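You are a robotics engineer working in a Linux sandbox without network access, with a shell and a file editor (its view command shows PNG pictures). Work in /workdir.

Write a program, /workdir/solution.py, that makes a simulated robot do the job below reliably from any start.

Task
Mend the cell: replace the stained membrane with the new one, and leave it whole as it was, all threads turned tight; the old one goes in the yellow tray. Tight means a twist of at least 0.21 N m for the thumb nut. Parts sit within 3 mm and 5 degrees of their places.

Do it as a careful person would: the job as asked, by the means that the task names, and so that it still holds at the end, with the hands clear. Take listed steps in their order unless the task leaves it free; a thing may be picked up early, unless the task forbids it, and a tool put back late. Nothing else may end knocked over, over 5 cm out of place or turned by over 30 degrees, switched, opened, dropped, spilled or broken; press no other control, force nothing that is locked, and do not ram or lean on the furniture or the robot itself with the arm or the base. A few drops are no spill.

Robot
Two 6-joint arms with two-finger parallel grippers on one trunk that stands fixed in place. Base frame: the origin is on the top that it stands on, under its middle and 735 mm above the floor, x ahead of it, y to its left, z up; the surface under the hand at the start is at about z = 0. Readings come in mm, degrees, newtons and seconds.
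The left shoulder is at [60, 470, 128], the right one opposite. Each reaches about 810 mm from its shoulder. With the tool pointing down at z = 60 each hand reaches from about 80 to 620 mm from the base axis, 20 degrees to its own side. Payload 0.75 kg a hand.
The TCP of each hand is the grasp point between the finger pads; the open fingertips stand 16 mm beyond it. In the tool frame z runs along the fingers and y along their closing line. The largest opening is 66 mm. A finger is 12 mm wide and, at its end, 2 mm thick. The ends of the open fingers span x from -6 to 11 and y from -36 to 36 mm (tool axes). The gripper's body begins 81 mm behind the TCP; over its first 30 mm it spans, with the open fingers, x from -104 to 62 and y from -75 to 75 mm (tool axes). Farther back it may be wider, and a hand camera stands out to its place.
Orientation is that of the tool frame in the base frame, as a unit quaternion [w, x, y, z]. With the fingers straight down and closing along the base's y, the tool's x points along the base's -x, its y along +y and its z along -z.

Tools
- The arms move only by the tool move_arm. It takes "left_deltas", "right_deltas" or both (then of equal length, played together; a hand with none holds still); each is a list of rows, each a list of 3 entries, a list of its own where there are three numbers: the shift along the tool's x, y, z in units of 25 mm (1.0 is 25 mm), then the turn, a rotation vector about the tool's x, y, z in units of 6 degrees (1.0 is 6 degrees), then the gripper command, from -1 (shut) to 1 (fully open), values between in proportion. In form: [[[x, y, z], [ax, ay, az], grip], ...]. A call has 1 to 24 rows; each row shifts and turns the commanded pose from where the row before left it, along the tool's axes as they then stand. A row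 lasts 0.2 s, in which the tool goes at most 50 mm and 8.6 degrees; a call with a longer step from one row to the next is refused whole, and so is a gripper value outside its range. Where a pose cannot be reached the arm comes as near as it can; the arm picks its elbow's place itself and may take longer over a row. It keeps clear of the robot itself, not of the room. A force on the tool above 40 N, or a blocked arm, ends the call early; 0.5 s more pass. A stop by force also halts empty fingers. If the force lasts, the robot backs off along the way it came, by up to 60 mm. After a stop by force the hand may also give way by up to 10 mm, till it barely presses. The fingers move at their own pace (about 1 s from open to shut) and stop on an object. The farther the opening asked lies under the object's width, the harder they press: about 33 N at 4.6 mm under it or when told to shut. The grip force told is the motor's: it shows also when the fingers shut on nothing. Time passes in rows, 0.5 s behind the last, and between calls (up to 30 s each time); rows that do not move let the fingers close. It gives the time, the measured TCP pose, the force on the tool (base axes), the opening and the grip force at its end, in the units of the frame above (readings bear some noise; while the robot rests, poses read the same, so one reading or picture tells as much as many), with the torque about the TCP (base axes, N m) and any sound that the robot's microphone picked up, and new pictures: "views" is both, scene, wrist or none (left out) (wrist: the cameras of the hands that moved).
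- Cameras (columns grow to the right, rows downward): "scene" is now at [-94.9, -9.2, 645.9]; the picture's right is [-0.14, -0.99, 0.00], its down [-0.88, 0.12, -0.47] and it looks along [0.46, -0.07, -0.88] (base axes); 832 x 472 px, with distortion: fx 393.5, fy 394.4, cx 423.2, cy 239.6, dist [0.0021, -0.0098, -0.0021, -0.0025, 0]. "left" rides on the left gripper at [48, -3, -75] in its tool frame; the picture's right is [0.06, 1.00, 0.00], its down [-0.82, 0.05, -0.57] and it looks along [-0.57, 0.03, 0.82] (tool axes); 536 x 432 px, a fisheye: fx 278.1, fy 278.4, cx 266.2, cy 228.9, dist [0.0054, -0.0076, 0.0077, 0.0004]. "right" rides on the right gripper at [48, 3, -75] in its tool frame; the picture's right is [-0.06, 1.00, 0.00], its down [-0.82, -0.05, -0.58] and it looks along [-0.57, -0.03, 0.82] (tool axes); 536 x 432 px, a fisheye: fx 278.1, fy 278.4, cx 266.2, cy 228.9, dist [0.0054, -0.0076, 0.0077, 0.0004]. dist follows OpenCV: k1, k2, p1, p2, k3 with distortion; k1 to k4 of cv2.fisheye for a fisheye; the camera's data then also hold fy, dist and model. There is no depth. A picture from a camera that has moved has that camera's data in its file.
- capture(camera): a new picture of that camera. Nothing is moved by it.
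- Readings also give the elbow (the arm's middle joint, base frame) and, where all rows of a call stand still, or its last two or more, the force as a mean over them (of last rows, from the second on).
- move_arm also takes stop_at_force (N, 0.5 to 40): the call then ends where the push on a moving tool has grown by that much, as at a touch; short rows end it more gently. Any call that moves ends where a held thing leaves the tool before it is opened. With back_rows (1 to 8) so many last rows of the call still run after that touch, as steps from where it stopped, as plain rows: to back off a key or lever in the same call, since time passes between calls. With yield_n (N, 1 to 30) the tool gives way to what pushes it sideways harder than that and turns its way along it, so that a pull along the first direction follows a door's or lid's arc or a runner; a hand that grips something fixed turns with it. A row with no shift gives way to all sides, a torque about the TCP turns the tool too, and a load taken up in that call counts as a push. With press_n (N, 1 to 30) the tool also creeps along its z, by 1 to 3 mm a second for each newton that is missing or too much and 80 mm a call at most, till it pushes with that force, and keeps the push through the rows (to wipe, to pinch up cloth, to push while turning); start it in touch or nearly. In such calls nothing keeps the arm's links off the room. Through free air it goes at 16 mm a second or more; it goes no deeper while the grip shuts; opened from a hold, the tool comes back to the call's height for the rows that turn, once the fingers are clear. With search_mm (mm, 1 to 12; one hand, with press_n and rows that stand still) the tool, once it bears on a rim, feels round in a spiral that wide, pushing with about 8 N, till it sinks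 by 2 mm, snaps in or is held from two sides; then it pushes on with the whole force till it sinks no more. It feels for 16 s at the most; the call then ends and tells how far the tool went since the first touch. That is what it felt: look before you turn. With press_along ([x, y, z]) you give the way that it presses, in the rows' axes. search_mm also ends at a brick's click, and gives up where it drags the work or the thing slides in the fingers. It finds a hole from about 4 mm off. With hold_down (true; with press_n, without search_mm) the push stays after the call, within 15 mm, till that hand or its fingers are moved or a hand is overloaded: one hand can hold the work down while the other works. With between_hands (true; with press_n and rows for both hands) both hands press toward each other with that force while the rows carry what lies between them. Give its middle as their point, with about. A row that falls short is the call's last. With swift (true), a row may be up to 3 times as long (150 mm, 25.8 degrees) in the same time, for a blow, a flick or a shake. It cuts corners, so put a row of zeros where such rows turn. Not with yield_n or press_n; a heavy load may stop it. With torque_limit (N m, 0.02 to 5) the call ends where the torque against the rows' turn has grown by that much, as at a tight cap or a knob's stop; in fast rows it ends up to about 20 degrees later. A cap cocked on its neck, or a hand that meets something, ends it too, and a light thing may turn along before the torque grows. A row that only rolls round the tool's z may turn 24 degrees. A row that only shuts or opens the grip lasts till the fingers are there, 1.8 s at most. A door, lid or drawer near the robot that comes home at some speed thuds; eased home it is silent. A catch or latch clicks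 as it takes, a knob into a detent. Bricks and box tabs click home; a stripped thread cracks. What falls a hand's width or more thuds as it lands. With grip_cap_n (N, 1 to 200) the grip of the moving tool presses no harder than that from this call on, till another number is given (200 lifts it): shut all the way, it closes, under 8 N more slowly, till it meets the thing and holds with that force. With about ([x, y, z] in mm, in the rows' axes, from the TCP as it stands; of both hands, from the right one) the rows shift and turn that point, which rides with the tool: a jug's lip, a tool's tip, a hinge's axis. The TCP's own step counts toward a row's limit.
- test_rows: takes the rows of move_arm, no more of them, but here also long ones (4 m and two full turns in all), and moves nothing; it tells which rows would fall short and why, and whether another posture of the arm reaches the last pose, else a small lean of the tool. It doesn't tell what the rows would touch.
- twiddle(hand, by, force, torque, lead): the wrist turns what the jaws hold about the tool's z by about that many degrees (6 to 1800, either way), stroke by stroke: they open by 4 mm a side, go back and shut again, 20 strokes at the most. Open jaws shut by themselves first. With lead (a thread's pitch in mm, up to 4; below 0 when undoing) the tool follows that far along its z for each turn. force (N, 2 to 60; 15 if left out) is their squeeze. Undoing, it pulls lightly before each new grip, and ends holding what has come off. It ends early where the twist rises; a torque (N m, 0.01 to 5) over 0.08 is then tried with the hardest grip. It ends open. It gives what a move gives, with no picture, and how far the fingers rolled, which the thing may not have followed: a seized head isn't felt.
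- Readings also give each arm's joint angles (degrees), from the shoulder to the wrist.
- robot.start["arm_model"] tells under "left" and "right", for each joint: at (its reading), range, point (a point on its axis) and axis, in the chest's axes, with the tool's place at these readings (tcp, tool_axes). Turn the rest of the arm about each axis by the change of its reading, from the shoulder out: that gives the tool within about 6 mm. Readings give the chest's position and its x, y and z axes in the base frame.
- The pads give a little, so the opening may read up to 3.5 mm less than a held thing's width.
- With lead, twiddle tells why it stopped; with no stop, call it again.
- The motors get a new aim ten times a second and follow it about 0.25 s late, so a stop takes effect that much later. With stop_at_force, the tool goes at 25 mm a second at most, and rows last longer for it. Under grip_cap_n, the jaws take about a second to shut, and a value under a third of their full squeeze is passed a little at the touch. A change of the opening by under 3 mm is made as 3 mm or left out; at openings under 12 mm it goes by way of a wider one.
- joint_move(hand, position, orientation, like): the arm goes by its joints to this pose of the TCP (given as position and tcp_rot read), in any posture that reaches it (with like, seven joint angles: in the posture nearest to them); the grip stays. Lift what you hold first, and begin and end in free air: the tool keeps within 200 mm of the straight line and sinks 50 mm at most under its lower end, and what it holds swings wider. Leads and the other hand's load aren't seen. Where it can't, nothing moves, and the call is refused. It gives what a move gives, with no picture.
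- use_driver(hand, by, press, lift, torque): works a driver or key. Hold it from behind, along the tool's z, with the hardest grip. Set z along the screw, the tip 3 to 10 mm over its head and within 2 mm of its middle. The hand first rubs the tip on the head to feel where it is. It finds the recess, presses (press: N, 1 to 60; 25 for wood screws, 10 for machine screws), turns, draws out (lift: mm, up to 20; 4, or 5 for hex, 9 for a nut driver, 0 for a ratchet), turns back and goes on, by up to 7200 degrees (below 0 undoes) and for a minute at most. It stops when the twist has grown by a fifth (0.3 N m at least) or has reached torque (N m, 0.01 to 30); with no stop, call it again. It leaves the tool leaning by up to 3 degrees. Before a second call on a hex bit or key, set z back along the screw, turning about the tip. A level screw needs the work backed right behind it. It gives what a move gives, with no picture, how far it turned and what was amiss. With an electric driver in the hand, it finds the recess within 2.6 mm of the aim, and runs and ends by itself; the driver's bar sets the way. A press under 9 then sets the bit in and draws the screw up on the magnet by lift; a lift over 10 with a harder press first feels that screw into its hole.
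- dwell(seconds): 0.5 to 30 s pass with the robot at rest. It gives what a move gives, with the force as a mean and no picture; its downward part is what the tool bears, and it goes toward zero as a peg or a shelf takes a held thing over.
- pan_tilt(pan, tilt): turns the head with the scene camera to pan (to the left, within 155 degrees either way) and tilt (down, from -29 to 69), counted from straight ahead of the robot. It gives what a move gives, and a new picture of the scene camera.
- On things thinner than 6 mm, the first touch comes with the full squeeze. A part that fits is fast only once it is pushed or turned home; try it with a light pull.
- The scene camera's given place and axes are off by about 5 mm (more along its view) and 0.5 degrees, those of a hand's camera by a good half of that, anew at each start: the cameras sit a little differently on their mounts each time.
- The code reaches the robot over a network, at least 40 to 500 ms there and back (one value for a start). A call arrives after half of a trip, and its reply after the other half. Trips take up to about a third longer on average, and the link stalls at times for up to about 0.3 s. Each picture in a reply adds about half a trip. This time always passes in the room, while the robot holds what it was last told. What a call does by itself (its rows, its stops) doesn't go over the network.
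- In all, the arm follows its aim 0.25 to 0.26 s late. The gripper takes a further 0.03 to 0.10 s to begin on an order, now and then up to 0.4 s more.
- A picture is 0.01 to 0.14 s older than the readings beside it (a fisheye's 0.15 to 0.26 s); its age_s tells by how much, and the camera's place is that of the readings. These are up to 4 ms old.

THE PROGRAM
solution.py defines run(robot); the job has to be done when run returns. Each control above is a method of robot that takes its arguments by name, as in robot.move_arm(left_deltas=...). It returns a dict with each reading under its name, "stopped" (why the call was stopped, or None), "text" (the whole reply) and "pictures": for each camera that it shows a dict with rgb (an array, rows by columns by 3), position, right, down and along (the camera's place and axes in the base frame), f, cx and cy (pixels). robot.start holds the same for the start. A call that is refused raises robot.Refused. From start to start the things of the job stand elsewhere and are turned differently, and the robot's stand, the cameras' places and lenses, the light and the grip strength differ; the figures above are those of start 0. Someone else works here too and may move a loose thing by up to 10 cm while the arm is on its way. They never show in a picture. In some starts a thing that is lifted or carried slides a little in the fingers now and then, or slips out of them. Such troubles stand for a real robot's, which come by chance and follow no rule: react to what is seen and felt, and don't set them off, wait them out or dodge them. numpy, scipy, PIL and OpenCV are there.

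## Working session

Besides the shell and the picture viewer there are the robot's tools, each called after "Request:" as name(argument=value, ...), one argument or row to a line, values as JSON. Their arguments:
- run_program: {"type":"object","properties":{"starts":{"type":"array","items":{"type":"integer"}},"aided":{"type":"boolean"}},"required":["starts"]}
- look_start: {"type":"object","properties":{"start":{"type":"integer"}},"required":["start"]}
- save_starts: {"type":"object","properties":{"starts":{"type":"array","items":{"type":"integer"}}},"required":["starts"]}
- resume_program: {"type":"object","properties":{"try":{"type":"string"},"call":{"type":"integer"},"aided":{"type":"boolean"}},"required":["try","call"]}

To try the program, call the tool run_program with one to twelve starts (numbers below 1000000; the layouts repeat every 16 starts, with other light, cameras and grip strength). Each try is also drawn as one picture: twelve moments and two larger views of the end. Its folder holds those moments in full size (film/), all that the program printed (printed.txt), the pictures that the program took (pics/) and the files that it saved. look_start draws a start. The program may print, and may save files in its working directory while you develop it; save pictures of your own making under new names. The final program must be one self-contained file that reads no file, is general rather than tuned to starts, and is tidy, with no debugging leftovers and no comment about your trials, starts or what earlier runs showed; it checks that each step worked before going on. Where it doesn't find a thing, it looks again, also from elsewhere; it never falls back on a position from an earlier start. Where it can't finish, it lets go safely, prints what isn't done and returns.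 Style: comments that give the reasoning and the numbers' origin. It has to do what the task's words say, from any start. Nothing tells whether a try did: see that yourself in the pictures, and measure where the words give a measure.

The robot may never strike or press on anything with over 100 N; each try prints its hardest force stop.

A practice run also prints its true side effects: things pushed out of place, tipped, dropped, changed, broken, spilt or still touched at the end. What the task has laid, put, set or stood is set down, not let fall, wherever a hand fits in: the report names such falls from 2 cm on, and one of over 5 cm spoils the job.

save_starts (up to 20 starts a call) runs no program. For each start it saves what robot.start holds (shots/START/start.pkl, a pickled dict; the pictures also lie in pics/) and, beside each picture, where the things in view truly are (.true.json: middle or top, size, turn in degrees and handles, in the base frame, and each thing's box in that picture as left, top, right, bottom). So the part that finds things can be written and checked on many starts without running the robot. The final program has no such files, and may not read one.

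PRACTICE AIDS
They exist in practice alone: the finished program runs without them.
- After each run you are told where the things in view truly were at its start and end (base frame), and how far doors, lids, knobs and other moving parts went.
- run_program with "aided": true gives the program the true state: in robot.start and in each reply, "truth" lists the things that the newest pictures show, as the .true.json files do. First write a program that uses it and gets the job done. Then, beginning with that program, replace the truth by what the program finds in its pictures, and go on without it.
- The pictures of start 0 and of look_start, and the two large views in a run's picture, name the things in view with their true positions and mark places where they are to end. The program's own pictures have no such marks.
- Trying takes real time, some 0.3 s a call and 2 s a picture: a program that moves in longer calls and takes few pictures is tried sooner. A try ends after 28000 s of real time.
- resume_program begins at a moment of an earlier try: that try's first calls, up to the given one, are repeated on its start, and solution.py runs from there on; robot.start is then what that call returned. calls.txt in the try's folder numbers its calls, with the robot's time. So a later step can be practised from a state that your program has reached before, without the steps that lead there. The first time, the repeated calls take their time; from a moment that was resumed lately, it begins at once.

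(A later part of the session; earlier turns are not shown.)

```bash
cd /workdir; sed -n 301,560p src/50_job.py; cat dev/harness.py dev/dbg.py dev/build.sh dev/lib.py dev/t21.py
```

```text
            if before - z < 1.0 and z < T[2, 3] + 3:
                return
        raise Trouble('the %s does not come to rest at its place' % arm.held.name)

    def release(self, arm, T):
        thing = arm.held
        thing.T = levelled(arm.held_pose(), T[2, 3])
        # The arm's push is taken back first, or the fingers would sink as they open.
        arm.play(arm.between(arm.command, arm.aim(arm.where()), 10))
        arm.jaws(thing.width + 10)
        arm.held = None

    def put(self, arm, T):
        """Sets the held thing down at T."""
        thing, T = arm.held, arm.facing(T)
        self.travel(arm, arm.placing(shift(z=35) @ T))
        self.measure(arm)
        arm.go(arm.placing(shift(z=9) @ T), step=8)
        arm.settle(arm.placing(shift(z=6) @ T), across=2, along=2, tries=3)
        self.lower(arm, T)
        self.release(arm, T)
        arm.go(shift(z=40) @ arm.where(), step=10, rest=3)
        if not self.look_again(arm, thing, arm.picture()):
            raise Trouble('the %s does not lie as it was put' % thing.name)

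    # ---- the plates

    def plate_off(self, thing, below):
        """The plates are piled up, so that they come to hand in the order in which they go back."""
        arm = self.fetch(thing)
        if below and arm.distance(below.T) < REACH + 20:
            self.hover(arm, below)
            self.put(arm, below.T @ shift(z=below.height))
        else:
            self.put(arm, self.room('pile', thing, [arm]))

    def in_tray(self):
        """Whether the stained membrane is seen to lie in the tray."""
        arm = self.nearest(self.tray.T)
        if self.old in self.stack or any(a.held for a in self.arms) or np.linalg.norm(gap(self.tray.T, self.old.T)[:2]) > 60:
            return False
        self.hover(arm, self.tray)
        self.old.T = self.tray.T @ shift(z=TRAY_FLOOR)
        self.hover(arm, self.old)
        return (np.abs(app(inv(self.tray.T) @ self.old.T, self.old.corners())) < [92, 52, 14]).all()

    def scrap(self):
        if not self.in_tray():
            arm = self.fetch(self.old, self.tray.T)
            self.hover(arm, self.tray)
            self.put(arm, self.tray.T @ shift(z=TRAY_FLOOR))

    def plate_on(self, thing):
        if thing in self.stack:
            return
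        arm = self.fetch(thing, self.cal.cell())
        self.slide_home(arm, self.onto_studs(arm))

    def sight_studs(self, arm):
        """Measures the held thing and, past it or through its hole, the cell. Returns the cell's pose."""
        # The load bends the arm a little further than the filter knows.
        seen = self.look_at_cell(arm, self.measure(arm), spread(0.6, 0.3, 0, 0))
        return self.cal.cell() if seen is None else levelled(seen, 0)

    def shake_down(self, arm, place, z, tries):
        """Shakes the held thing down its studs to the height z, never pushing far beyond where it is."""
        stuck = 0
        while arm.held_pose()[2, 3] > z + 2 and stuck < tries:
            before = arm.held_pose()[2, 3]
            T = arm.placing(place @ shift(z=max(z, before - 7)))
            arm.shake_to(T, 1.4 + 0.4 * stuck)
            stuck = stuck + 1 if arm.held_pose()[2, 3] > before - 1.5 else 0
            arm.correct(arm.error(T) * [0.5, 0.5, 0, 0.5, 0.5, 0.5])
        return arm.held_pose()[2, 3] <= z + 2

    def onto_studs(self, arm):
        cell = arm.facing(self.cal.cell())
        self.travel(arm, arm.placing(cell @ shift(z=CLEAR)))
        self.measure(arm)
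        for attempt in range(6):
            arm.settle(arm.placing(cell @ shift(z=STUD_TOP + 7)), across=1.5, along=2, tries=3)
            cell = arm.facing(self.sight_studs(arm))
            arm.settle(arm.placing(cell @ shift(z=STUD_TOP + 4)), across=0.8, along=2, tries=4)
            if self.shake_down(arm, cell, STUD_TOP - 7, 3):
                return cell
            arm.go(arm.placing(cell @ shift(z=STUD_TOP + 9)), step=6, rest=2)
            self.measure(arm)
        raise Trouble('the %s does not go onto the studs' % arm.held.name)

    def slide_home(self, arm, cell):
        thing, T = arm.held, cell @ shift(z=self.height())
        # A plate that rubs on a stud catches on the ledge where the thread ends.
        if not self.shake_down(arm, cell, max(T[2, 3], LEDGE - 7), 5):
            raise Trouble('the %s sticks on the studs' % thing.name)
        if arm.held_pose()[2, 3] > T[2, 3] + 6:
            arm.go(arm.placing(shift(z=4) @ T), step=4)
        self.lower(arm, T)
        self.release(arm, T)
        arm.go(cell @ shift(GRIP_U, 0, CLEAR + TIP) @ DOWN, step=10, rest=3)
        if self.seen_at(arm, thing, T, spread(0.8, 0.4, 0.3, 0.6)) is None:
            self.astray = thing
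            raise Trouble('the %s does not lie on the cell as it should' % thing.name)
        self.stack.append(thing)

    # ---- the nuts

    def onto_nut(self, arm, thing):
        """Brings the open fingers round the nut on its stud. Returns how high the nut's foot is."""
        arm.set_jaws(42)
        T = self.stud(thing) @ shift(z=self.height() + 3)
        self.travel(arm, shift(z=26) @ self.grip_pose(arm, thing, T))
        T = self.seen_at(arm, thing, T, spread(0.5, 3, 0, 0))
        if T is None:
            raise Trouble('the %s is not to be seen on its stud' % thing.name)
        thing.T = levelled(T, max(T[2, 3], self.height()))
        G = self.grip_pose(arm, thing, shift(z=0.5) @ thing.T)
        arm.go(shift(z=4) @ G, step=8)
        arm.settle(G, across=1.0, along=1.5)
        return thing.T[2, 3]

    def unscrew(self, arm, thing):
        self.onto_nut(arm, thing)
        home = arm.roll_at()
        for stroke in range(12):  # it takes some six turns
            arm.roll_to(ROLL)
            arm.jaws(0)
            if not arm.grips(thing):
                raise Trouble('the fingers have missed the ' + thing.name)
            low = arm.where()[2, 3]
            # Told to rise by 16 mm, the soft arm pulls with some 10 N; only a free nut lets it.
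            arm.rise(16)
            arm.roll(-2 * ROLL)
            if arm.where()[2, 3] > low + 6:
                break
            arm.rise(-16 + PITCH * 2 * ROLL / 360)
            arm.jaws(40)
        else:
            raise Trouble('the %s does not come off' % thing.name)
        self.screwed.remove(thing)
        arm.held, arm.hold = thing, inv(shift(z=NUT_HEAD + TIP - 0.5) @ DOWN)
        arm.rise(12)
        arm.roll_to(home)

    def nut_off(self, thing):
        arm = self.fetch(thing)
        self.put(arm, self.room(thing.name, thing, [arm]))

    def start_thread(self, arm):
        """Sets the held nut on its stud and gives it a turn. Tells whether the thread has taken."""
        thing = arm.held
        # From here the stud shows just beside the nut.
        self.travel(arm, arm.placing(arm.facing(self.stud(thing)) @ shift(-22, 0, CLEAR)))
        stud = arm.facing(self.sight_studs(arm) @ shift(thing.u))
        arm.go(arm.placing(stud @ shift(z=STUD_TOP + 10)))
        arm.settle(arm.placing(stud @ shift(z=STUD_TOP + 4)), across=0.7, along=2, tries=5)
        self.shake_down(arm, stud, STUD_TOP - 4, 3)  # it sinks by 3 mm before the thread begins
        arm.shake_to(arm.placing(stud @ shift(z=STUD_TOP - 6)))
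        arm.roll_to(-ROLL)
        arm.roll_to(ROLL, rise=-PITCH)
        if arm.rise(20) > 5:
            return False
        arm.rise(-20)
        return True

    def run_down(self, arm, thing):
        """Turns the nut between the fingers until it meets the clamp plate."""
        for stroke in range(9):
            arm.jaws(40)
            arm.roll_to(-ROLL)
            arm.jaws(0)
            if not arm.grips(thing):
                raise Trouble('the fingers have missed the ' + thing.name)
            if arm.roll(2 * ROLL, step=14, rise=-PITCH * 2 * ROLL / 360, torque_limit=0.06):
                arm.jaws(40)
                arm.go(self.above(arm, arm.where()), step=10)
                return
        raise Trouble('the %s does not come down' % thing.name)

    def nut_on(self, thing):
        if thing in self.screwed:
            arm = self.nearest(self.stud(thing))
            self.onto_nut(arm, thing)
        else:
            arm = self.fetch(thing, self.stud(thing))
            if not any(self.start_thread(arm) for _ in range(4)):
                raise Trouble('the %s does not take on its stud' % thing.name)
            self.screwed.append(thing)
            arm.held = None
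        self.run_down(arm, thing)

    def tighten(self, thing):
        arm = self.nearest(self.stud(thing))
        if thing not in self.screwed:
            self.nut_on(thing)
        if self.onto_nut(arm, thing) > self.height() + 3:
            self.unscrew(arm, thing)
            raise Trouble('the %s stuck on its way down' % thing.name)
        # The wrist's own friction shows in the torque, so that is felt first, with the fingers open.
        arm.roll(-30)
        friction = []
        for _ in range(4):
            arm.roll(3, rest=2)
            friction.append(arm.moment[2])
        arm.jaws(0)
        twists = [0, 0]
        while len(twists) < 25 and min(twists[-2:]) < TWIST:  # it grows by 0.02 N m a degree
            arm.roll(2, rest=2)
            twists.append(arm.moment[2] - np.mean(friction))
        if np.mean(twists[-3:]) < 1.2 * TIGHT:
            self.run_down(arm, thing)
            raise Trouble('the %s took a twist of only %.2f N m' % (thing.name, max(twists)))
        arm.jaws(40)
        arm.go(self.above(arm, arm.where()), step=10)

    # ---- after trouble

    def recover(self):
        """Brings the hand up and finds what has slipped out of it or has been moved."""
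        arm = self.at_work
        if arm and arm.held:
            arm.jaws(0)
            if not arm.grips(arm.held):
                arm.held.T = levelled(arm.held_pose(), 0)
                self.astray, arm.held = arm.held, None
        if arm:
            if not arm.held:
                arm.jaws(min(66, arm.opening + 12))
            arm.go(self.above(arm, arm.where()), step=8, rest=2)
        if self.astray:
            self.trace(self.astray)
            self.astray = None

    def trace(self, thing):
        raise Trouble('lost the ' + thing.name)

    def give_up(self):
        pass


def run(robot):
    job = Job(robot)
    steps = job.steps()
    for k, (what, step) in enumerate(steps):
        for attempt in range(6):
            try:
                if attempt:
                    job.recover()
                step()
                break
            except (Trouble, robot.Refused) as trouble:
                print('Trouble while trying to %s: %s.' % (what, trouble))
        else:
            job.give_up()
            print('Not done: %s.' % '; '.join(what for what, _ in steps[k:]))
            return
    print('The cell is mended.')
# ======== development harness (not part of the final program)
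import os, traceback, time as _time
LOG=[]; STATE=dict(calls=0,t=0.,truth={},n=0)
class Proxy:
    def __init__(s,robot): s.r=robot; s.start=robot.start; s.Refused=robot.Refused
    def __getattr__(s,name):
        f=getattr(s.r,name)
        def call(**k):
            STATE['calls']+=1
            r=f(**k); STATE['t']=r.get('time_s',STATE['t'])
            if r.get('truth'): STATE['truth']=r['truth']
            if r.get('pictures'): STATE['pic']=list(r['pictures'].values())[0]
            if r.get('stopped'): say('STOPPED',r['stopped'])
            for l in r.get('text','').split('\n'):
                if 'sound' in l.lower() or 'heard' in l.lower() or 'short' in l.lower(): say('TEXT',l[:200])
            return r
        return call
LINES=[]; _print=print
def say(*a): LINES.append(' '.join(['[%d %.0f]'%(STATE['calls'],STATE['t'])]+[str(x) for x in a]))
def print(*a): say('PRINT',*a); _print('[%d %.0f]'%(STATE['calls'],STATE['t']),*a)
def d6(d): return '%s %s'%(np.round(d[:3],1),np.round(np.degrees(d[3:]),1))
def truth_of(name,near):
    c=[t for t in STATE['truth'] if t['name'] in name and 'centre' in t]
    if not c: return ''
    t=min(c,key=lambda t:np.linalg.norm(np.array(t['centre'][:2])-near[:2,3])); return 'true %s z%s yaw %s tilt %s'%(t['centre'][:2],t['foot_top_z'][0],t['yaw'],t['tilt'])
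_fit=fit
def fit(view,shape,C0,cov,start=None):
    f=_fit(view,shape,C0,cov,start); STATE['fit']=(f,C0,cov,shape,view); return f
def keep(tag,arm,ok,**k):
    f,C0,cov,shape,view=STATE['fit']
    LOG.append(dict(tag=tag,call=STATE['calls'],ok=ok,side=arm.side,pic={a:b for a,b in STATE['pic'].items() if a!='rgb'},C=f.C,C0=C0,cov=cov,quality=f.quality,P=shape.visible(f.C)[0].astype(np.float32),
        q=arm.q,where=arm.where(),camera=arm.camera(),mount=arm.mount,opening=arm.opening,hold=arm.hold,truth=[t for t in STATE['truth'] if any(w in t['name'] for w in('membrane','nut','frame','feed','block','clamp','tray'))],**k))
def patch(cls,name):
    def deco(g):
        f=getattr(cls,name); setattr(cls,name,lambda s,*a,**k:g(f,s,*a,**k))
    return deco
@patch(Arm,'look')
def _(f,s,view,shape,T,*a,**k):
    r=f(s,view,shape,T,*a,**k); ft,C0,cov,_,_=STATE['fit']; d=gap(C0,ft.C)
    say('  look','cell' if callable(T) else 'thing','OK' if r is not None else 'FAIL','q %.2f n %d chi %.0f'%(ft.quality,ft.count,d@np.linalg.solve(cov,d)),d6(d),'' if r is None else r[:3,3].round(1))
    keep('cell' if callable(T) else 'thing',s,r is not None); return r
@patch(Arm,'settle')
def _(f,s,T,*a,**k):
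    c=STATE['calls']; r=f(s,T,*a,**k); say('  settle',r,STATE['calls']-c,'err',d6(s.error(T)),'trim',d6(s.trim)); return r
@patch(Arm,'find_mount')
def _(f,s):
    r=f(s); say('  mount',r,'%.2f'%STATE['fit'][0].quality,s.mount[:3,3].round(1)); return r
@patch(Arm,'jaws')
def _(f,s,o):
    r=f(s,o); say('  jaws',o,'->',s.opening,s.reply[s.side+'_finger_force'],'at',s.where()[:3,3].round(1),'F',s.force,'Mz',s.moment[2]); return r
@patch(Arm,'roll')
def _(f,s,d,*a,**k):
    r=f(s,d,*a,**k); say('  roll %.0f -> %.1f'%(d,s.roll_at()),'at',s.where()[:3,3].round(1),'F',s.force,'Mz',s.moment[2],'open',s.opening); return r
@patch(Job,'measure')
def _(f,s,arm,*a,**k):
    H=arm.hold; ok=False
    try: r=f(s,arm,*a,**k); ok=True; return r
    finally:
        ft=STATE['fit'][0]; say('  measure',arm.held.name,'OK' if ok else 'FAIL','q %.2f m %.2f'%(ft.quality,arm.held.match(STATE['fit'][4],ft.C)),d6(gap(H,arm.hold)),'at',arm.held_pose()[:3,3].round(1),truth_of(arm.held.name,arm.held_pose())); keep('held',arm,ok,name=arm.held.name)
_spot=spot
def spot(view,camera,thing,*a,**k):
    r=_spot(view,camera,thing,*a,**k); far=[x[0] for x in r if np.linalg.norm(x[1][:2,3]-r[0][1][:2,3])>25]
    say('  spot',thing.name,'%.2f (%.2f)'%(r[0][0],max(far,default=0)),r[0][1][:3,3].round(1),'yaw %.1f z %g'%(yaw_of(r[0][1]),r[0][2]),truth_of(thing.name,r[0][1])); return r
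@patch(Job,'lower')
def _(f,s,arm,T):
    c=STATE['calls']
    try: return f(s,arm,T)
    finally: say('  lower',STATE['calls']-c,d6(gap(T,arm.held_pose())),'F',arm.force)
@patch(Arm,'play')
def _(f,s,poses,**k):
    r=f(s,poses,**k)
    if STATE.get('verbose') is not None and s.held is not None: say('    play',len(poses),'held',d6(gap(STATE['verbose'],s.where()@s.hold)),'F',s.force,'M',s.moment)
    return r
@patch(Job,'shake_down')
def _(f,s,arm,cell,z,n):
    STATE['verbose']=cell
    try: r=f(s,arm,cell,z,n); say('  shake',z,r); return r
    finally: STATE['verbose']=None
@patch(Job,'room')
def _(f,s,*a):
    r=f(s,*a); say('  room',a[0],r[:2,3],round(yaw_of(r))); return r
def checkpoint(job,k):
    r=job.robot; job.robot=None; rep=[a.reply for a in job.arms]
    for a in job.arms: a.robot=None; a.reply=None
    def plain(o,seen):
        if isinstance(o,(Thing,Arm,_Job,Calibration,Chain,Shape)):
            if id(o) not in seen: seen[id(o)]=None; seen[id(o)]=(type(o).__name__,{n:plain(v,seen) for n,v in o.__dict__.items()})
            return ('REF',id(o))
        if isinstance(o,(list,tuple)): return type(o)(plain(v,seen) for v in o)
        if isinstance(o,dict): return {n:plain(v,seen) for n,v in o.items()}
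        return o
    seen={}; root=plain(job,seen)
    pickle.dump((root,seen,k,STATE['calls']),open('ck_%s.pkl'%k,'wb'))
    job.robot=r
    for a,x in zip(job.arms,rep): a.robot=r; a.reply=x
def restore(path,robot):
    root,seen,k,calls=pickle.load(open(path,'rb')); objs={i:object.__new__(globals()[v[0]]) for i,v in seen.items()}
    def build(o):
        if isinstance(o,tuple) and len(o)==2 and isinstance(o[0],str) and o[0]=='REF': return objs[o[1]]
        if isinstance(o,(list,tuple)): return type(o)(build(v) for v in o)
        if isinstance(o,dict): return {n:build(v) for n,v in o.items()}
        return o
    for i,v in seen.items(): objs[i].__dict__.update(build(v[1]))
    job=build(root); job.robot=robot
    for a in job.arms: a.robot=robot
    STATE['calls']=calls; return job,k
@patch(Job,'recover')
def _(f,s):
    say('RECOVER after',STATE.get('last_tb','')); return f(s)
_run,_Job=run,Job
def run(robot):
    global Job
    robot=Proxy(robot)
    try:
        resume=RESUME and robot.start.get('time_s',1)>0
        if resume:
            job,first=restore('/workdir/runs/'+RESUME,robot)
            if 'refresh' in globals(): refresh(job)
            if 'experiment' in globals(): return experiment(job)
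        else: job,first=_Job(robot),0
        def wrap_step(k,what,step):
            def g():
                if STATE.get('k')!=k:
                    if k>first or not resume: checkpoint(job,k)
                    say('STEP',k,what)
                STATE['k']=k; step()
            return g
        steps=[(w,wrap_step(k,w,st)) for k,(w,st) in enumerate(job.steps()) if first<=k<globals().get('LAST',99)]
        class Shim:
            def __init__(s,r): pass
            def steps(s): return steps
            def __getattr__(s,n): return getattr(job,n)
        Job=Shim
        try: _run(robot)
        finally: Job=_Job
    except Exception: say('EXC',traceback.format_exc()[-1500:]); _print('EXC',traceback.format_exc()[-400:])
    finally:
        pickle.dump(LOG,open('log.pkl','wb')); open('log.txt','w').write('\n'.join(LINES)+'\n')
import pickle
np.set_printoptions(precision=2, suppress=True, linewidth=200)
def draw(view,C,shape,sc=2,img=None,col=(0,255,0)):
    im=cv2.resize(view.rgb,None,fx=sc,fy=sc,interpolation=cv2.INTER_CUBIC) if img is None else img
    P,D=shape.visible(C); U=view.px(app(C,P)); ok=view.clear(U)[0]
    for u,o in zip(U,ok): cv2.circle(im,tuple(int(round(((x+.5)*sc-.5)*16)) for x in u),14,col if o else (255,0,0),-1,cv2.LINE_AA,4)
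    return im
def save(name,ims,cols=2):
    h=max(i.shape[0] for i in ims); w=max(i.shape[1] for i in ims)
    W=np.zeros((h*((len(ims)+cols-1)//cols),w*cols,3),np.uint8)
    for k,i in enumerate(ims): W[h*(k//cols):h*(k//cols)+i.shape[0],w*(k%cols):w*(k%cols)+i.shape[1]]=i
    cv2.imwrite(name,W[...,::-1])
def desc(T): return '%s yaw %.2f tilt %s'%(T[:3,3],yaw_of(T),np.degrees(T[:2,2]))
#!/bin/bash
# usage: build.sh [resume ck path or -] [extra files]
cd /workdir; r=${1:--}; shift
{ cat src/*.py dev/dbg.py; if [ "$r" = - ]; then echo "RESUME=None"; else echo "RESUME='$r'"; fi; cat dev/harness.py "$@"; } > solution.py
python3 -c "exec(open('solution.py').read())" && echo built
import glob
for _f in sorted(glob.glob('/workdir/src/*.py'))+['/workdir/dev/dbg.py']: exec(compile(open(_f).read(),_f,'exec'))
import json
from PIL import Image
def logview(run,e):
    for f in glob.glob('/workdir/runs/%s/pics/*_%s.json'%(run,e['side'])):
        j=json.load(open(f))
        if np.allclose(j['position'],e['pic']['position'],atol=1e-3) and abs(j['age_s']-e['pic']['age_s'])<1e-6:
            return View(dict(e['pic'],rgb=np.array(Image.open(f[:-5]+'.png').convert('RGB'))))
exec(open('dev/lib.py').read())
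import time
def blind(v,e):
    rows, cols = np.indices((v.h, v.w)); v.blind = np.hypot(cols - v.c[0], rows - v.c[1]) > 285
    for side in (-1, 1):
        a, b, c, d, f = finger_points(e['opening'], side)
        v.blind |= v.cover(app(inv(e['camera']), [a, c, c + 2 * (d - c), [14, side * 120, -20], [-20, side * 120, -70], b + 2.2 * (f - b), b]))
    return v
if __name__=='__main__':
  for run in('010_start16','011_start16','011_start17','011_start25'):
    L=pickle.load(open('runs/%s/log.pkl'%run,'rb'))
    for e in [e for e in L if e.get('name')=='thumb nut']:
        v=blind(logview(run,e),e); n=nut(''); C=e['C']
        for k in range(3): C=fit(v,n.shape,C,np.diag(np.r_[1.5,.7,3,np.radians([1,1.5,.7])]**2)).C
        T=e['where']@e['camera']@C; t=min([t for t in e['truth'] if t['name']=='thumb nut'],key=lambda t:np.linalg.norm(t['centre'][:2]-T[:2,3]))
        print(run,e['hold'][:3,3],(e['camera']@C)[:3,3],'z %.1f'%T[2,3],t['foot_top_z'],t['centre'][2]-8.5,t['tilt'])
```

```bash
cd /workdir; for s in 1 4; do echo "=== $s"; grep -n -E "STEP|PRINT|spot new|RECOVER|EXC" runs/013_start$s/log.txt | cut -c1-200 | tail -22; done; for s in 3 10 6; do echo "=== $s"; grep -n -E "STEP|PRINT|room|EXC" runs/013_start$s/log.txt | cut -c1-160 | tail -26; done
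```

```text
=== 1
4:[5 13]   spot new membrane 0.58 (0.13) [104.3 154.6   0.5] yaw 94.0 z 0 true [93.0, 150.0] z18.0 yaw -86.0 tilt 0
17:[29 58] STEP 1 take off the first thumb nut
55:[91 190] STEP 2 take off the second thumb nut
93:[152 319] STEP 3 take off the clamp plate
105:[178 375] STEP 4 take off the cover block
119:[203 430] STEP 5 take off the feed spacer
133:[229 489] STEP 6 take off the seal frame
147:[253 545] STEP 7 lay the stained membrane in the tray
161:[281 611] STEP 8 put on the new membrane
162:[284 618]   spot new membrane 0.58 (0.00) [ 95.9 150.8  18.8] yaw 94.2 z 0 true [93.0, 150.0] z18.0 yaw -86.0 tilt 0
164:[284 618] PRINT Trouble while trying to put on the new membrane: the new membrane is not where it was.
165:[284 618] RECOVER after 
167:[286 624] PRINT Trouble while trying to put on the new membrane: lost the new membrane.
168:[286 624] RECOVER after 
170:[288 626] PRINT Trouble while trying to put on the new membrane: lost the new membrane.
171:[288 626] RECOVER after 
173:[290 629] PRINT Trouble while trying to put on the new membrane: lost the new membrane.
174:[290 629] RECOVER after 
176:[292 631] PRINT Trouble while trying to put on the new membrane: lost the new membrane.
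177:[292 631] RECOVER after 
179:[294 633] PRINT Trouble while trying to put on the new membrane: lost the new membrane.
180:[294 633] PRINT Not done: put on the new membrane; put on the seal frame; put on the feed spacer; put on the cover block; put on the clamp plate; screw on the first thumb nut; screw on the second 
=== 4
4:[5 13]   spot new membrane 0.56 (0.10) [234.9 324.1   0.2] yaw 77.5 z 0 true [223.0, 315.0] z18.0 yaw -102.0 tilt 0
17:[29 60] STEP 1 take off the first thumb nut
55:[91 197] STEP 2 take off the second thumb nut
93:[152 327] STEP 3 take off the clamp plate
105:[177 383] STEP 4 take off the cover block
119:[202 440] STEP 5 take off the feed spacer
133:[227 499] STEP 6 take off the seal frame
147:[253 562] STEP 7 lay the stained membrane in the tray
174:[310 698] STEP 8 put on the new membrane
175:[313 705]   spot new membrane 0.60 (0.00) [218.8 314.7  16.7] yaw 78.2 z 0 true [223.0, 315.0] z18.0 yaw -102.0 tilt 0
177:[313 705] PRINT Trouble while trying to put on the new membrane: the new membrane is not where it was.
178:[313 705] RECOVER after 
180:[315 710] PRINT Trouble while trying to put on the new membrane: lost the new membrane.
181:[315 710] RECOVER after 
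183:[317 712] PRINT Trouble while trying to put on the new membrane: lost the new membrane.
184:[317 712] RECOVER after 
186:[319 715] PRINT Trouble while trying to put on the new membrane: lost the new membrane.
187:[319 715] RECOVER after 
189:[321 718] PRINT Trouble while trying to put on the new membrane: lost the new membrane.
190:[321 718] RECOVER after 
192:[323 720] PRINT Trouble while trying to put on the new membrane: lost the new membrane.
193:[323 720] PRINT Not done: put on the new membrane; put on the seal frame; put on the feed spacer; put on the cover block; put on the clamp plate; screw on the first thumb nut; screw on the second 
=== 3
1:[0 0] STEP 0 find the cell, the tray and the new membrane
11:[17 38] STEP 1 take off the first thumb nut
43:[65 138]   room first thumb nut [130. 258.] 90
49:[76 164] STEP 2 take off the second thumb nut
81:[126 273]   room second thumb nut [ 52. 254.] 90
87:[137 300] STEP 3 take off the clamp plate
93:[148 321]   room pile [108. 164.] 70
99:[159 347] STEP 4 take off the cover block
113:[183 402] STEP 5 take off the feed spacer
127:[207 458] STEP 6 take off the seal frame
141:[231 516] STEP 7 lay the stained membrane in the tray
147:[243 542] PRINT Trouble while trying to lay the stained membrane in the tray: there is no room for the stained membrane.
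150:[246 547] PRINT Trouble while trying to lay the stained membrane in the tray: there is no room for the stained membrane.
153:[249 551] PRINT Trouble while trying to lay the stained membrane in the tray: there is no room for the stained membrane.
156:[252 555] PRINT Trouble while trying to lay the stained membrane in the tray: there is no room for the stained membrane.
159:[255 559] PRINT Trouble while trying to lay the stained membrane in the tray: there is no room for the stained membrane.
162:[258 563] PRINT Trouble while trying to lay the stained membrane in the tray: there is no room for the stained membrane.
163:[258 563] PRINT Not done: lay the stained membrane in the tray; put on the new membrane; put on the seal frame; put on the feed spacer; put on the cover blo
=== 10
1:[0 0] STEP 0 find the cell, the tray and the new membrane
11:[17 35] STEP 1 take off the first thumb nut
43:[68 138]   room first thumb nut [ 200. -160.] 90
49:[79 162] STEP 2 take off the second thumb nut
81:[128 259]   room second thumb nut [ 134. -266.] 90
87:[140 286] STEP 3 take off the clamp plate
93:[152 308]   room pile [  84. -172.] 90
99:[163 333] STEP 4 take off the cover block
113:[186 380] STEP 5 take off the feed spacer
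127:[212 440] STEP 6 take off the seal frame
141:[238 500] STEP 7 lay the stained membrane in the tray
155:[261 550] STEP 8 put on the new membrane
164:[276 576] PRINT Trouble while trying to put on the new membrane: there is no room for the new membrane.
167:[279 582] PRINT Trouble while trying to put on the new membrane: there is no room for the new membrane.
170:[282 585] PRINT Trouble while trying to put on the new membrane: there is no room for the new membrane.
173:[285 588] PRINT Trouble while trying to put on the new membrane: there is no room for the new membrane.
176:[288 592] PRINT Trouble while trying to put on the new membrane: there is no room for the new membrane.
179:[291 595] PRINT Trouble while trying to put on the new membrane: there is no room for the new membrane.
180:[291 595] PRINT Not done: put on the new membrane; put on the seal frame; put on the feed spacer; put on the cover block; put on the clamp plate; screw on t
=== 6
87:[140 271]   room second thumb nut [ 128. -154.] 90
93:[151 294] STEP 3 take off the clamp plate
99:[162 312]   room pile [162. 180.] 90
105:[172 332] STEP 4 take off the cover block
119:[193 372] STEP 5 take off the feed spacer
133:[219 428] STEP 6 take off the seal frame
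147:[244 482] STEP 7 lay the stained membrane in the tray
153:[254 498] PRINT Trouble while trying to lay the stained membrane in the tray: there is no room for the stained membrane.
156:[257 502] PRINT Trouble while trying to lay the stained membrane in the tray: there is no room for the stained membrane.
159:[260 505] PRINT Trouble while trying to lay the stained membrane in the tray: there is no room for the stained membrane.
162:[263 508] PRINT Trouble while trying to lay the stained membrane in the tray: there is no room for the stained membrane.
165:[266 511] PRINT Trouble while trying to lay the stained membrane in the tray: there is no room for the stained membrane.
168:[269 514]   room between [166.  16.] 70
189:[310 602] STEP 8 put on the new membrane
211:[342 672] STEP 9 put on the seal frame
235:[375 745] STEP 10 put on the feed spacer
259:[408 818] STEP 11 put on the cover block
286:[444 898] STEP 12 put on the clamp plate
314:[480 979] STEP 13 screw on the first thumb nut
330:[507 1039] PRINT Trouble while trying to screw on the first thumb nut: stopped in row 8 (left hand): the held thing left the tool; the commanded pose is now
334:[510 1042] PRINT Trouble while trying to screw on the first thumb nut: lost the first thumb nut.
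337:[512 1045] PRINT Trouble while trying to screw on the first thumb nut: lost the first thumb nut.
340:[514 1047] PRINT Trouble while trying to screw on the first thumb nut: lost the first thumb nut.
343:[516 1050] PRINT Trouble while trying to screw on the first thumb nut: lost the first thumb nut.
346:[518 1052] PRINT Trouble while trying to screw on the first thumb nut: lost the first thumb nut.
347:[518 1052] PRINT Not done: screw on the first thumb nut; screw on the second thumb nut; tighten the first thumb nut; tighten the second thumb nut; see that 
```

```bash
cd /workdir; sed -n 286,333p runs/013_start6/log.txt | cut -c1-230; echo; grep -n "STEP 13" runs/013_start2/log.txt; awk '/STEP 13/{f=1} f' runs/013_start2/log.txt | head -70 | cut -c1-230
```

```text
[444 898] STEP 12 put on the clamp plate
[446 902]   spot clamp plate 0.75 (0.00) [165.7 179.4  -1.3] yaw 90.3 z 0 true [162.0, 178.0] z0.0 yaw -90.0 tilt 0
[446 902]   look thing OK q 0.85 n 90 chi 1 [-0.  -0.1 -0.3] [0.  0.3 0. ] [165.7 179.3  -0.3]
[448 906]   look thing OK q 0.83 n 90 chi 4 [ 0.7  0.6 -0.7] [ 0.   0.3 -0.1] [165.2 180.   -0.7]
[450 908]   look thing OK q 0.79 n 90 chi 5 [ 0.9  0.5 -1. ] [ 0.1  0.1 -0.1] [164.7 180.7  -0.8]
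[453 916]   settle True 2 err [ 0.7 -0.4 -0.4] [-0.2  0.   0.1] trim [-0.6  1.  -0.3] [ 0.1  0.7 -0.2]
[454 917]   jaws 0 -> 55.4 32.9 at [164.2 184.1  17.4] F [-0.8  1.  -0.5] Mz 0.08
[456 919]   measure clamp plate OK q 0.75 m 0.00 [ 0.1 -0.  -0.2] [ 0.5  0.3 -0.1] at [164.9 180.9  36.2] true [162.0, 179.0] z36.0 yaw -89.0 tilt 0
[458 923]   measure clamp plate OK q 0.76 m 0.00 [ 0.1 -0.1 -0.2] [0.3 0.2 0.1] at [309.8  36.8 112.1] true [307.0, 38.0] z111.0 yaw -89.0 tilt 1
[459 927]   settle True 1 err [ 1.1 -0.8  1.8] [-0.5 -0.5 -0.1] trim [-0.6  1.  -0.3] [ 0.1  0.7 -0.2]
[460 927]   measure clamp plate OK q 0.78 m 0.00 [-0.   0.2  0.5] [ 0.9 -0.6  0.1] at [311.   35.  101.2] true [309.0, 36.0] z99.0 yaw -90.0 tilt 1
[460 927]   look cell FAIL q 0.39 n 20 chi 2 [0.7 0.5 0. ] [-0.  0.  0.] 
[464 940]   settle False 4 err [ 1.3 -0.7  0.8] [-0.1 -0.2 -0.1] trim [ 1.  -0.8  5.9] [-0.9 -0.1 -0.3]
[465 942]     play 12 held [-1.1 -0.1 95.3] [-0.4  0.4 -0.1] F [ 2.1 -5.1 -1.3] M [0.11 0.12 0.02]
[466 946]     play 12 held [-0.5 -0.1 90.5] [-0.2  0.2 -0. ] F [ 5.2 -9.   0.2] M [0.17 0.01 0.05]
[467 948]     play 12 held [ 0.1  0.  91.4] [ 0.2 -0.1  0. ] F [-1.3  2.5 -3. ] M [-0.13  0.05  0.02]
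[468 952]     play 12 held [-0.   1.  88.7] [ 0.2 -0.1  0. ] F [ 3.2 -5.5 -1.2] M [0.15 0.01 0.08]
[468 952]   shake 88.5 True
[469 954]     play 12 held [-0.4 -0.1 84.2] [-0.1  0.1 -0. ] F [-0.5  1.3 -2.1] M [-0.12 -0.01 -0.03]
[470 957]     play 12 held [-0.7 -0.3 82.5] [-0.1  0.1  0. ] F [ 1.1 -3.1 -0.9] M [0.07 0.13 0.06]
[471 960]     play 12 held [-0.6 -0.7 80.4] [ 0.   0.2 -0.1] F [ 1.7 -3.9 -0.6] M [0.09 0.1  0.05]
[472 963]     play 12 held [ 0.6 -0.4 80.7] [0. 0. 0.] F [-3.   3.4 -2.4] M [-0.06  0.05  0.04]
[473 966]     play 12 held [ 0.4  0.  79.3] [ 0.1 -0.2  0. ] F [-0.2 -0.3 -2. ] M [-0.01  0.05  0.08]
[474 969]     play 12 held [ 0.1 -0.4 78.6] [ 0.   0.  -0.1] F [ 1.6 -1.9 -1.9] M [-0.19  0.01  0.04]
[474 969]   shake 77.0 True
[476 975]   lower 2 [-0.6 -0.   1.3] [-0.2  0.3  0.2] F [ 3.9 -7.1  3.4]
[478 977]   jaws 66 -> 66.0 0.0 at [312.6  37.6  96.1] F [ 2.8 -5.5 -0.6] Mz -0.01
[480 979]   look thing OK q 0.72 n 90 chi 2 [ 0.7  0.6 -0.1] [ 0.2  0.2 -0.1] [311.9  34.7  76.9]
[480 979] STEP 13 screw on the first thumb nut
[482 982]   spot first thumb nut 0.78 (0.13) [203.6 -60.1   1. ] yaw 0.0 z 0 true [201.0, -60.0] z0.0 yaw -150.0 tilt 0
[482 982]   look thing OK q 0.86 n 50 chi 0 [ 0.1 -0.   0.1] [-0.  0.  0.] [203.6 -60.    0.1]
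[484 986]   look thing OK q 0.82 n 51 chi 1 [-0.8  0.5  0.5] [ 0.  -0.1  0. ] [203.2 -60.8   0.4]
[486 988]   look thing OK q 0.71 n 51 chi 3 [-0.1  0.1  0.8] [-0.  -0.2  0. ] [203.1 -60.9   0.6]
[491 1001]   settle True 4 err [-0.6  0.9 -0.3] [ 0.1  0.1 -0.3] trim [-1.8 -0.3  5. ] [-0.8  0.5 -0.3]
[492 1002]   jaws 0 -> 26.4 32.9 at [203.3 -60.1  21.8] F [-1.5  4.5  0.2] Mz -0.06
[494 1004]   measure first thumb nut OK q 0.65 m 0.00 [ 2.2 -0.2  0.8] [ 0.2 -1.9  0. ] at [203.8 -59.6  35.7] true [201.0, -59.0] z35.0 yaw -149.0 tilt 1
[496 1008]   measure first thumb nut OK q 0.71 m 0.00 [-0.4  0.1 -2.7] [ 0.2 -0.4 -0. ] at [311.5  62.4 111. ] true [309.0, 63.0] z109.0 yaw -147.0 tilt 2
[496 1008]   look cell OK q 0.74 n 149 chi 1 [ 0.   0.3 -0.3] [ 0.   0.1 -0. ] [312.2  34.1  -0.3]
[502 1024]   settle True 5 err [-0.3  0.5  0.4] [ 0.1 -0.1  0.1] trim [1.6 0.8 1.3] [-0.5 -0.  -0.2]
[503 1027]     play 12 held [-1.2 -1.4 96.4] [-0.3  0.5  0.1] F [-0.3 -1.   2.4] M [ 0.   -0.14  0.06]
[504 1030]     play 12 held [ 0.6 -1.2 95.7] [-0.4  0.1  0.1] F [ 1.6 -1.3  1.6] M [ 0.07  0.11 -0.02]
[505 1033]     play 12 held [ 0.4 -0.4 93.4] [ 0.1 -0.1  0.2] F [ 1.9 -3.1  3.3] M [0.14 0.   0.01]
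[505 1033]   shake 91.5 True
[507 1039] STOPPED stopped in row 8 (left hand): the held thing left the tool; the commanded pose is now the measured one
[507 1039] PRINT Trouble while trying to screw on the first thumb nut: stopped in row 8 (left hand): the held thing left the tool; the commanded pose is now the measured one.
[507 1039] RECOVER after 
[508 1040]   jaws 0 -> 0.0 25.5 at [296.   76.2 117.9] F [-3.5  4.5 -0.5] Mz 0.01
[509 1041]   jaws 12.0 -> 12.0 0.4 at [296.2  74.9 118. ] F [-1.   2.4 -1. ] Mz 0.01

279:[435 1098] STEP 13 screw on the first thumb nut
[435 1098] STEP 13 screw on the first thumb nut
[438 1107]   mount True 0.98 [ 47.7  -5.4 -82. ]
[439 1107]   spot first thumb nut 0.74 (0.14) [212.   61.3   1.4] yaw -0.0 z 0 true [225.0, 63.0] z0.0 yaw -70.0 tilt 0
[439 1107]   look thing OK q 0.87 n 50 chi 1 [-0.2 -0.   1.7] [-1.4 -1.2  0.8] [214.   66.3   0.2]
[441 1112]   look thing OK q 0.83 n 51 chi 3 [1.9 3.2 0.2] [-1.3  1.1  1.4] [215.4  65.9   0.2]
[443 1115]   look thing OK q 0.76 n 50 chi 2 [0.4 0.7 0.3] [-0.8  0.8  0.7] [215.8  65.7   0.1]
[447 1128]   settle True 3 err [ 0.  -0.1  0.1] [-0.1 -0.1 -0. ] trim [1.2 0.5 1.2] [-0.1  0.1  0.2]
[448 1129]   jaws 0 -> 26.8 32.9 at [215.7  65.7  22.4] F [-0.4 -1.  -0.3] Mz 0.07
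[450 1132]   measure first thumb nut OK q 0.74 m 0.00 [ 0.4 -0.1  0.4] [ 0.1 -0.5 -0. ] at [216.2  64.9  37.3] true [226.0, 61.0] z37.0 yaw -69.0 tilt 0
[452 1136]   measure first thumb nut OK q 0.78 m 0.00 [ 0.1 -0.  -0.1] [ 0.1 -0.7 -0. ] at [310.9 -34.1 116.6] true [319.0, -33.0] z114.0 yaw -89.0 tilt 1
[452 1136]   look cell OK q 0.63 n 144 chi 16 [-1.8 10.2  2.1] [ 0.2  0.4 -3.8] [308.8 -65.3  -0. ]
[458 1156]   settle False 5 err [-0.6  0.1  4.5] [-0.2 -0.   0. ] trim [-0.3  0.1  6.5] [-0.5 -0.3 -0. ]
[459 1159]     play 12 held [-0.2 -0.3 95.5] [-0.1  0.3  0.1] F [-1.8  1.  -0.9] M [-0.12  0.01  0.  ]
[460 1162]     play 12 held [ 0.3  0.2 97.1] [-0.1  0.1  0.1] F [-6.3 11.3 -3.3] M [ 0.02 -0.06  0.  ]
[461 1166]     play 12 held [-0.9  0.6 95.5] [-0.1  0.1 -0.2] F [ 0.2 -1.3 -1.4] M [-0.01  0.07  0.02]
[462 1169]     play 12 held [-1.   0.7 95.5] [-0.1  0.2  0.1] F [ 1.1 -1.8  0.9] M [ 0.05  0.11 -0.03]
[463 1173]     play 12 held [-0.7  1.  97.4] [ 0.   0.3 -0.3] F [-3.2  4.  -1.4] M [0.05 0.12 0.05]
[464 1176]     play 12 held [-0.   0.3 96.3] [ 0.  -0.2 -0.2] F [-1.2  0.7 -1.8] M [-0.07 -0.07  0.04]
[464 1176]   shake 91.5 False
[466 1182]   roll -196 -> -164.3 at [310.2 -13.8 117. ] F [ 3.8 -9.1  2.6] Mz -0.09 open 26.8
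[467 1186]   roll 329 -> 163.9 at [308.9 -13.6 117.4] F [-1.3  3.4  0.9] Mz 0.07 open 26.8
[470 1191]   roll -164 -> 0.7 at [308.8 -13.4 140.2] F [  6.1 -10.8   2. ] Mz -0.09 open 26.8
[472 1194]   measure first thumb nut OK q 0.77 m 0.00 [-0.   0.1 -0. ] [ 0.  -0.2 -0. ] at [310.6 -33.9 118.5] true [313.0, -35.0] z118.0 yaw -93.0 tilt 1
[472 1194]   look cell OK q 0.64 n 148 chi 5 [-0.3  1.5 -0.5] [-0.   0.2  0.1] [308.6 -64.9  -0.2]
[478 1214]   settle False 5 err [ 1.4 -0.3 -0.3] [-0.3 -0.3  0.1] trim [0.8 0.5 6.6] [-0.7 -0.5 -0. ]
[479 1217]     play 12 held [-0.2  0.3 98.6] [-0.4  0.6 -0.1] F [ 2.6 -5.1  1.4] M [0.07 0.11 0.  ]
[480 1220]     play 12 held [-1.2  0.2 95.2] [-0.2  0.3  0.1] F [ 3.  -5.5  0.1] M [-0.07  0.03 -0.09]
[481 1224]     play 12 held [-1.  -0.2 97.2] [-0.2  0.3  0.1] F [ 1.8 -1.5  0.6] M [-0.06  0.03  0.  ]
[482 1227]     play 12 held [-1.   0.1 95.4] [-0.   0.2  0.1] F [ 5.1 -8.8  1.3] M [-0.03  0.06  0.04]
[483 1230]     play 12 held [-0.7 -0.1 95.5] [-0.   0.   0.1] F [ 4.3 -8.7  1.4] M [0.05 0.13 0.04]
[484 1234]     play 12 held [-0.5 -0.6 97.1] [-0.1  0.1 -0.2] F [ 3.7 -8.3  3.5] M [0.08 0.13 0.03]
[485 1237]     play 12 held [ 0.8  0.1 95.2] [ 0.3 -0.3 -0.2] F [-2.   2.7 -2. ] M [-0.1   0.    0.04]
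[486 1240]     play 12 held [ 1.3  0.1 98.5] [-0.  -0.2  0.2] F [-5.4 11.4 -3.6] M [-0.09  0.05 -0.05]
[487 1244]     play 12 held [-0.5 -0.8 95.4] [-0.1  0.1  0. ] F [ 0.9 -2.1 -0.6] M [ 0.01 -0.06  0.02]
[488 1247]     play 12 held [ 0.3  0.3 97.2] [-0.   0.2  0.1] F [-0.7  3.4 -0.5] M [-0.12  0.01  0.01]
[489 1251]     play 12 held [ 0.8 -0.7 95.9] [-0.  -0.3 -0. ] F [ 2.3 -4.2  0.5] M [-0.01  0.1  -0.03]
[490 1254]     play 12 held [-0.7  0.2 96.3] [-0.1  0.4 -0.2] F [  5.8 -10.3   3.3] M [0.06 0.11 0.01]
[490 1254]   shake 91.5 False
[492 1260]   roll -196 -> -164.6 at [308.3 -12.4 119.3] F [-1.5  1.6 -1.7] Mz -0.14 open 26.8
[493 1264]   roll 330 -> 163.7 at [309.4 -13.  117.4] F [ 0.8 -2.7  0.4] Mz 0.08 open 26.8
[496 1269]   roll -164 -> 0.9 at [309.3 -12.3 144.5] F [-1.7  3.8 -1.5] Mz -0.1 open 26.8
[498 1272]   measure first thumb nut OK q 0.76 m 0.00 [-0.  0. -0.] [ 0.   0.1 -0. ] at [310.3 -34.4 120.5] true [312.0, -36.0] z120.0 yaw -93.0 tilt 1
[498 1272]   look cell OK q 0.58 n 149 chi 3 [ 0.   0.7 -0.6] [-0.1  0.1 -0. ] [308.9 -64.8  -0.4]
[501 1281]   settle True 2 err [-0.3  0.3  0.3] [ 0.1 -0.1  0. ] trim [-0.2  0.9  4.4] [-0.5 -0.4 -0.4]
[502 1285]     play 12 held [ 0.3 -0.  96.7] [-0.2  0.5 -0.1] F [-3.6  5.5 -0.4] M [0.05 0.12 0.03]
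[503 1288]     play 12 held [-0.7 -0.2 95.4] [-0.1  0.2 -0.1] F [-1.9  3.2 -3. ] M [-0.11  0.03  0.03]
[504 1292]     play 12 held [-1.1  0.1 96.2] [-0.2  0.6 -0.3] F [ 4.  -7.8  1.9] M [0.07 0.12 0.01]
[505 1295]     play 12 held [-0.2 -0.2 95.6] [-0.1 -0.1 -0.3] F [ 0.8 -1.3 -0.4] M [-0.02  0.1  -0.01]
[505 1295]   shake 91.5 False
[507 1301]   roll -196 -> -164.2 at [308.3 -11.9 117.6] F [-2.6  6.7 -1.7] Mz -0.11 open 26.8
[508 1305]   roll 329 -> 163.7 at [309.2 -13.7 117.4] F [  4.3 -10.7   8.1] Mz 0.16 open 26.8
[511 1310]   roll -164 -> 0.6 at [308.3 -11.4 142. ] F [-0.3 -1.1 -0.3] Mz -0.1 open 26.8
[513 1313]   measure first thumb nut OK q 0.77 m 0.00 [-0. -0. -0.] [ 0.  0. -0.] at [308.7 -34.4 118. ] true [310.0, -36.0] z117.0 yaw -93.0 tilt 1
[513 1313]   look cell OK q 0.63 n 147 chi 2 [0.3 0.5 0.1] [-0.   0.1  0.1] [308.9 -64.6   0.1]
[519 1332]   settle False 5 err [ 0.8 -0.3 -0.5] [-0.1 -0.1 -0.1] trim [1.4 0.7 3.9] [-0.3 -0.3 -0.1]
[520 1336]     play 12 held [-1.2 -0.5 95.4] [-0.1  0.6  0. ] F [ 1.6 -4.5  0.8] M [0.   0.08 0.08]
[521 1339]     play 12 held [ 0.1 -0.1 95.1] [-0.   0.2  0.1] F [ 4.4 -8.3  3.8] M [0.11 0.14 0.02]
[522 1343]     play 12 held [ 0.4 -0.1 94.9] [-0.  -0.  -0.1] F [ 3.5 -7.3  2.8] M [0.04 0.07 0.06]
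[523 1346]     play 12 held [ 0.  -0.8 95.4] [-0.2  0.3 -0.1] F [ 3.7 -7.4  3.1] M [ 0.09  0.1  -0.01]
[523 1346]   shake 91.5 False
[525 1352]   roll -196 -> -164.5 at [309.6 -12.  118.2] F [-5.7 11.3 -2.7] Mz -0.13 open 26.8
[526 1356]   roll 330 -> 163.7 at [309.4 -13.2 117.4] F [-2.8  3.2  0.4] Mz 0.09 open 26.8
[527 1358] PRINT Trouble while trying to screw on the first thumb nut: the first thumb nut does not take on its stud.
[527 1358] RECOVER after 
[528 1359]   jaws 0 -> 26.8 32.9 at [309.  -11.7 137.3] F [-8.1 13.5 -3.1] Mz 0.04
[531 1364]   roll -164 -> 0.9 at [309.3 -11.1 144.4] F [ 2.5 -4.   2.8] Mz -0.11 open 26.8
[533 1367]   measure first thumb nut OK q 0.76 m 0.00 [-0.   0.  -0.1] [ 0.1  0.  -0. ] at [310.4 -35.4 116.6] true [311.0, -36.0] z115.0 yaw -94.0 tilt 1
[533 1367]   look cell OK q 0.62 n 148 chi 0 [ 0.   0.5 -0.1] [ 0.  0. -0.] [309.  -64.8  -0.1]
[539 1387]   settle True 5 err [0.  0.1 1.4] [-0.1  0.1  0.2] trim [-0.1  0.   4.2] [-0.2 -0.3 -0.3]
[540 1390]     play 12 held [-0.7 -0.3 95.2] [-0.4  0.3 -0.2] F [  6.8 -11.2   4.8] M [ 0.11  0.09 -0.04]
```

```bash
cd /workdir; awk '/STEP 6/{f=1} f' runs/013_start7/log.txt | head -30 | cut -c1-260; ls runs/013_start7 runs/013_start3/pics | head -60; tail -5 runs/013_start7/calls.txt | cut -c1-300
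```

```text
[220 474] STEP 6 take off the seal frame
[222 478]   look cell OK q 0.72 n 229 chi 7 [-0.1 -0.5 -0.4] [-0.  -0.1  0.2] [262.7  31.9  -0.3]
[224 480]   look cell OK q 0.69 n 230 chi 4 [ 0.2 -0.5  0.2] [-0.1 -0.1 -0. ] [262.6  32.2   0.2]
[229 496]   settle True 4 err [ 0.7  0.  -0.1] [-0.1 -0.2 -0.2] trim [ 1.  -1.3  2.7] [-0.8 -0.3 -0. ]
[230 497]   jaws 0 -> 48.7 32.8 at [261.9  35.   65.5] F [-2.5  4.2  0.4] Mz 0.07
[232 501]   measure seal frame OK q 0.77 m 0.00 [ 0.9 -0.1  0.9] [ 1.  -0.6  0.1] at [262.2  31.3 117.6] true [260.0, 34.0] z116.0 yaw -90.0 tilt 0
[234 505]   measure seal frame OK q 0.81 m 0.00 [ 0.1 -0.1  0.1] [-0.2 -0.1  0.1] at [173.9 199.3 118.8] true [173.0, 203.0] z116.0 yaw -89.0 tilt 1
[234 505]   spot feed spacer 0.70 (0.06) [262.5 226.8  25.3] yaw 90.6 z 24 true [262.0, 228.0] z24.0 yaw -90.0 tilt 0
[234 505]   look thing OK q 0.90 n 136 chi 1 [ 0.  -0.5  0.5] [ 0.1 -0.1 -0.2] [263.  226.9  24.3]
[235 513] STOPPED stopped in row 8 (left hand): the held thing left the tool; the commanded pose is now the measured one
[235 513] PRINT Trouble while trying to take off the seal frame: stopped in row 8 (left hand): the held thing left the tool; the commanded pose is now the measured one.
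[235 513] RECOVER after 
[236 514]   jaws 0 -> 0.0 23.8 at [259.8 228.4  83. ] F [ 0.6 -0.7 -0.4] Mz 0.03
[237 515]   jaws 12.0 -> 12.0 0.0 at [259.4 229.1  83.3] F [-3.3  2.4 -0.5] Mz 0.01
[238 518] PRINT Trouble while trying to take off the seal frame: lost the seal frame.
[238 518] RECOVER after 
[239 519]   jaws 24.0 -> 24.1 0.1 at [260.8 227.2 135.1] F [ 2.1 -2.2 -4. ] Mz -0.1
[240 521] PRINT Trouble while trying to take off the seal frame: lost the seal frame.
[240 521] RECOVER after 
[241 522]   jaws 36.1 -> 36.1 0.0 at [261.  226.7 135.3] F [-0.2 -2.4 -2.1] Mz 0.11
[242 523] PRINT Trouble while trying to take off the seal frame: lost the seal frame.
[242 523] RECOVER after 
[243 524]   jaws 48.1 -> 47.9 0.1 at [260.9 225.6 135.8] F [ 0.8 -3.4 -0.6] Mz 0.1
[244 526] PRINT Trouble while trying to take off the seal frame: lost the seal frame.
[244 526] RECOVER after 
[245 527]   jaws 59.9 -> 59.9 0.2 at [261.6 224.8 135.9] F [ 2.4 -3.6 -0.6] Mz 0.04
[246 529] PRINT Trouble while trying to take off the seal frame: lost the seal frame.
[246 529] PRINT Not done: take off the seal frame; lay the stained membrane in the tray; put on the new membrane; put on the seal frame; put on the feed spacer; put on the cover block; put on the clamp plate; screw on the first thumb nut; screw on the second t
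runs/013_start3/pics:
000_left.json
000_left.png
000_right.json
000_right.png
000_scene.json
000_scene.png
004_scene.json
004_scene.png
005_scene.json
005_scene.png
006_scene.json
006_scene.png
009_left.json
009_left.png
010_left.json
010_left.png
012_left.json
012_left.png
015_left.json
015_left.png
017_left.json
017_left.png
020_left.json
020_left.png
021_scene.json
021_scene.png
023_left.json
023_left.png
083_left.json
083_left.png
084_scene.json
084_scene.png
086_left.json
086_left.png
097_left.json
097_left.png
100_left.json
100_left.png
155_left.json
155_left.png
156_scene.json
156_scene.png
158_left.json
158_left.png
168_left.json
168_left.png
170_left.json
170_left.png
173_left.json
173_left.png
179_left.json
179_left.png
180_scene.json
180_scene.png
182_left.json
182_left.png
192_left.json
192_left.png
194_left.json
242 523.2 s move_arm
243 524.5 s move_arm
244 525.9 s move_arm
245 527.3 s move_arm
246 528.6 s move_arm
```

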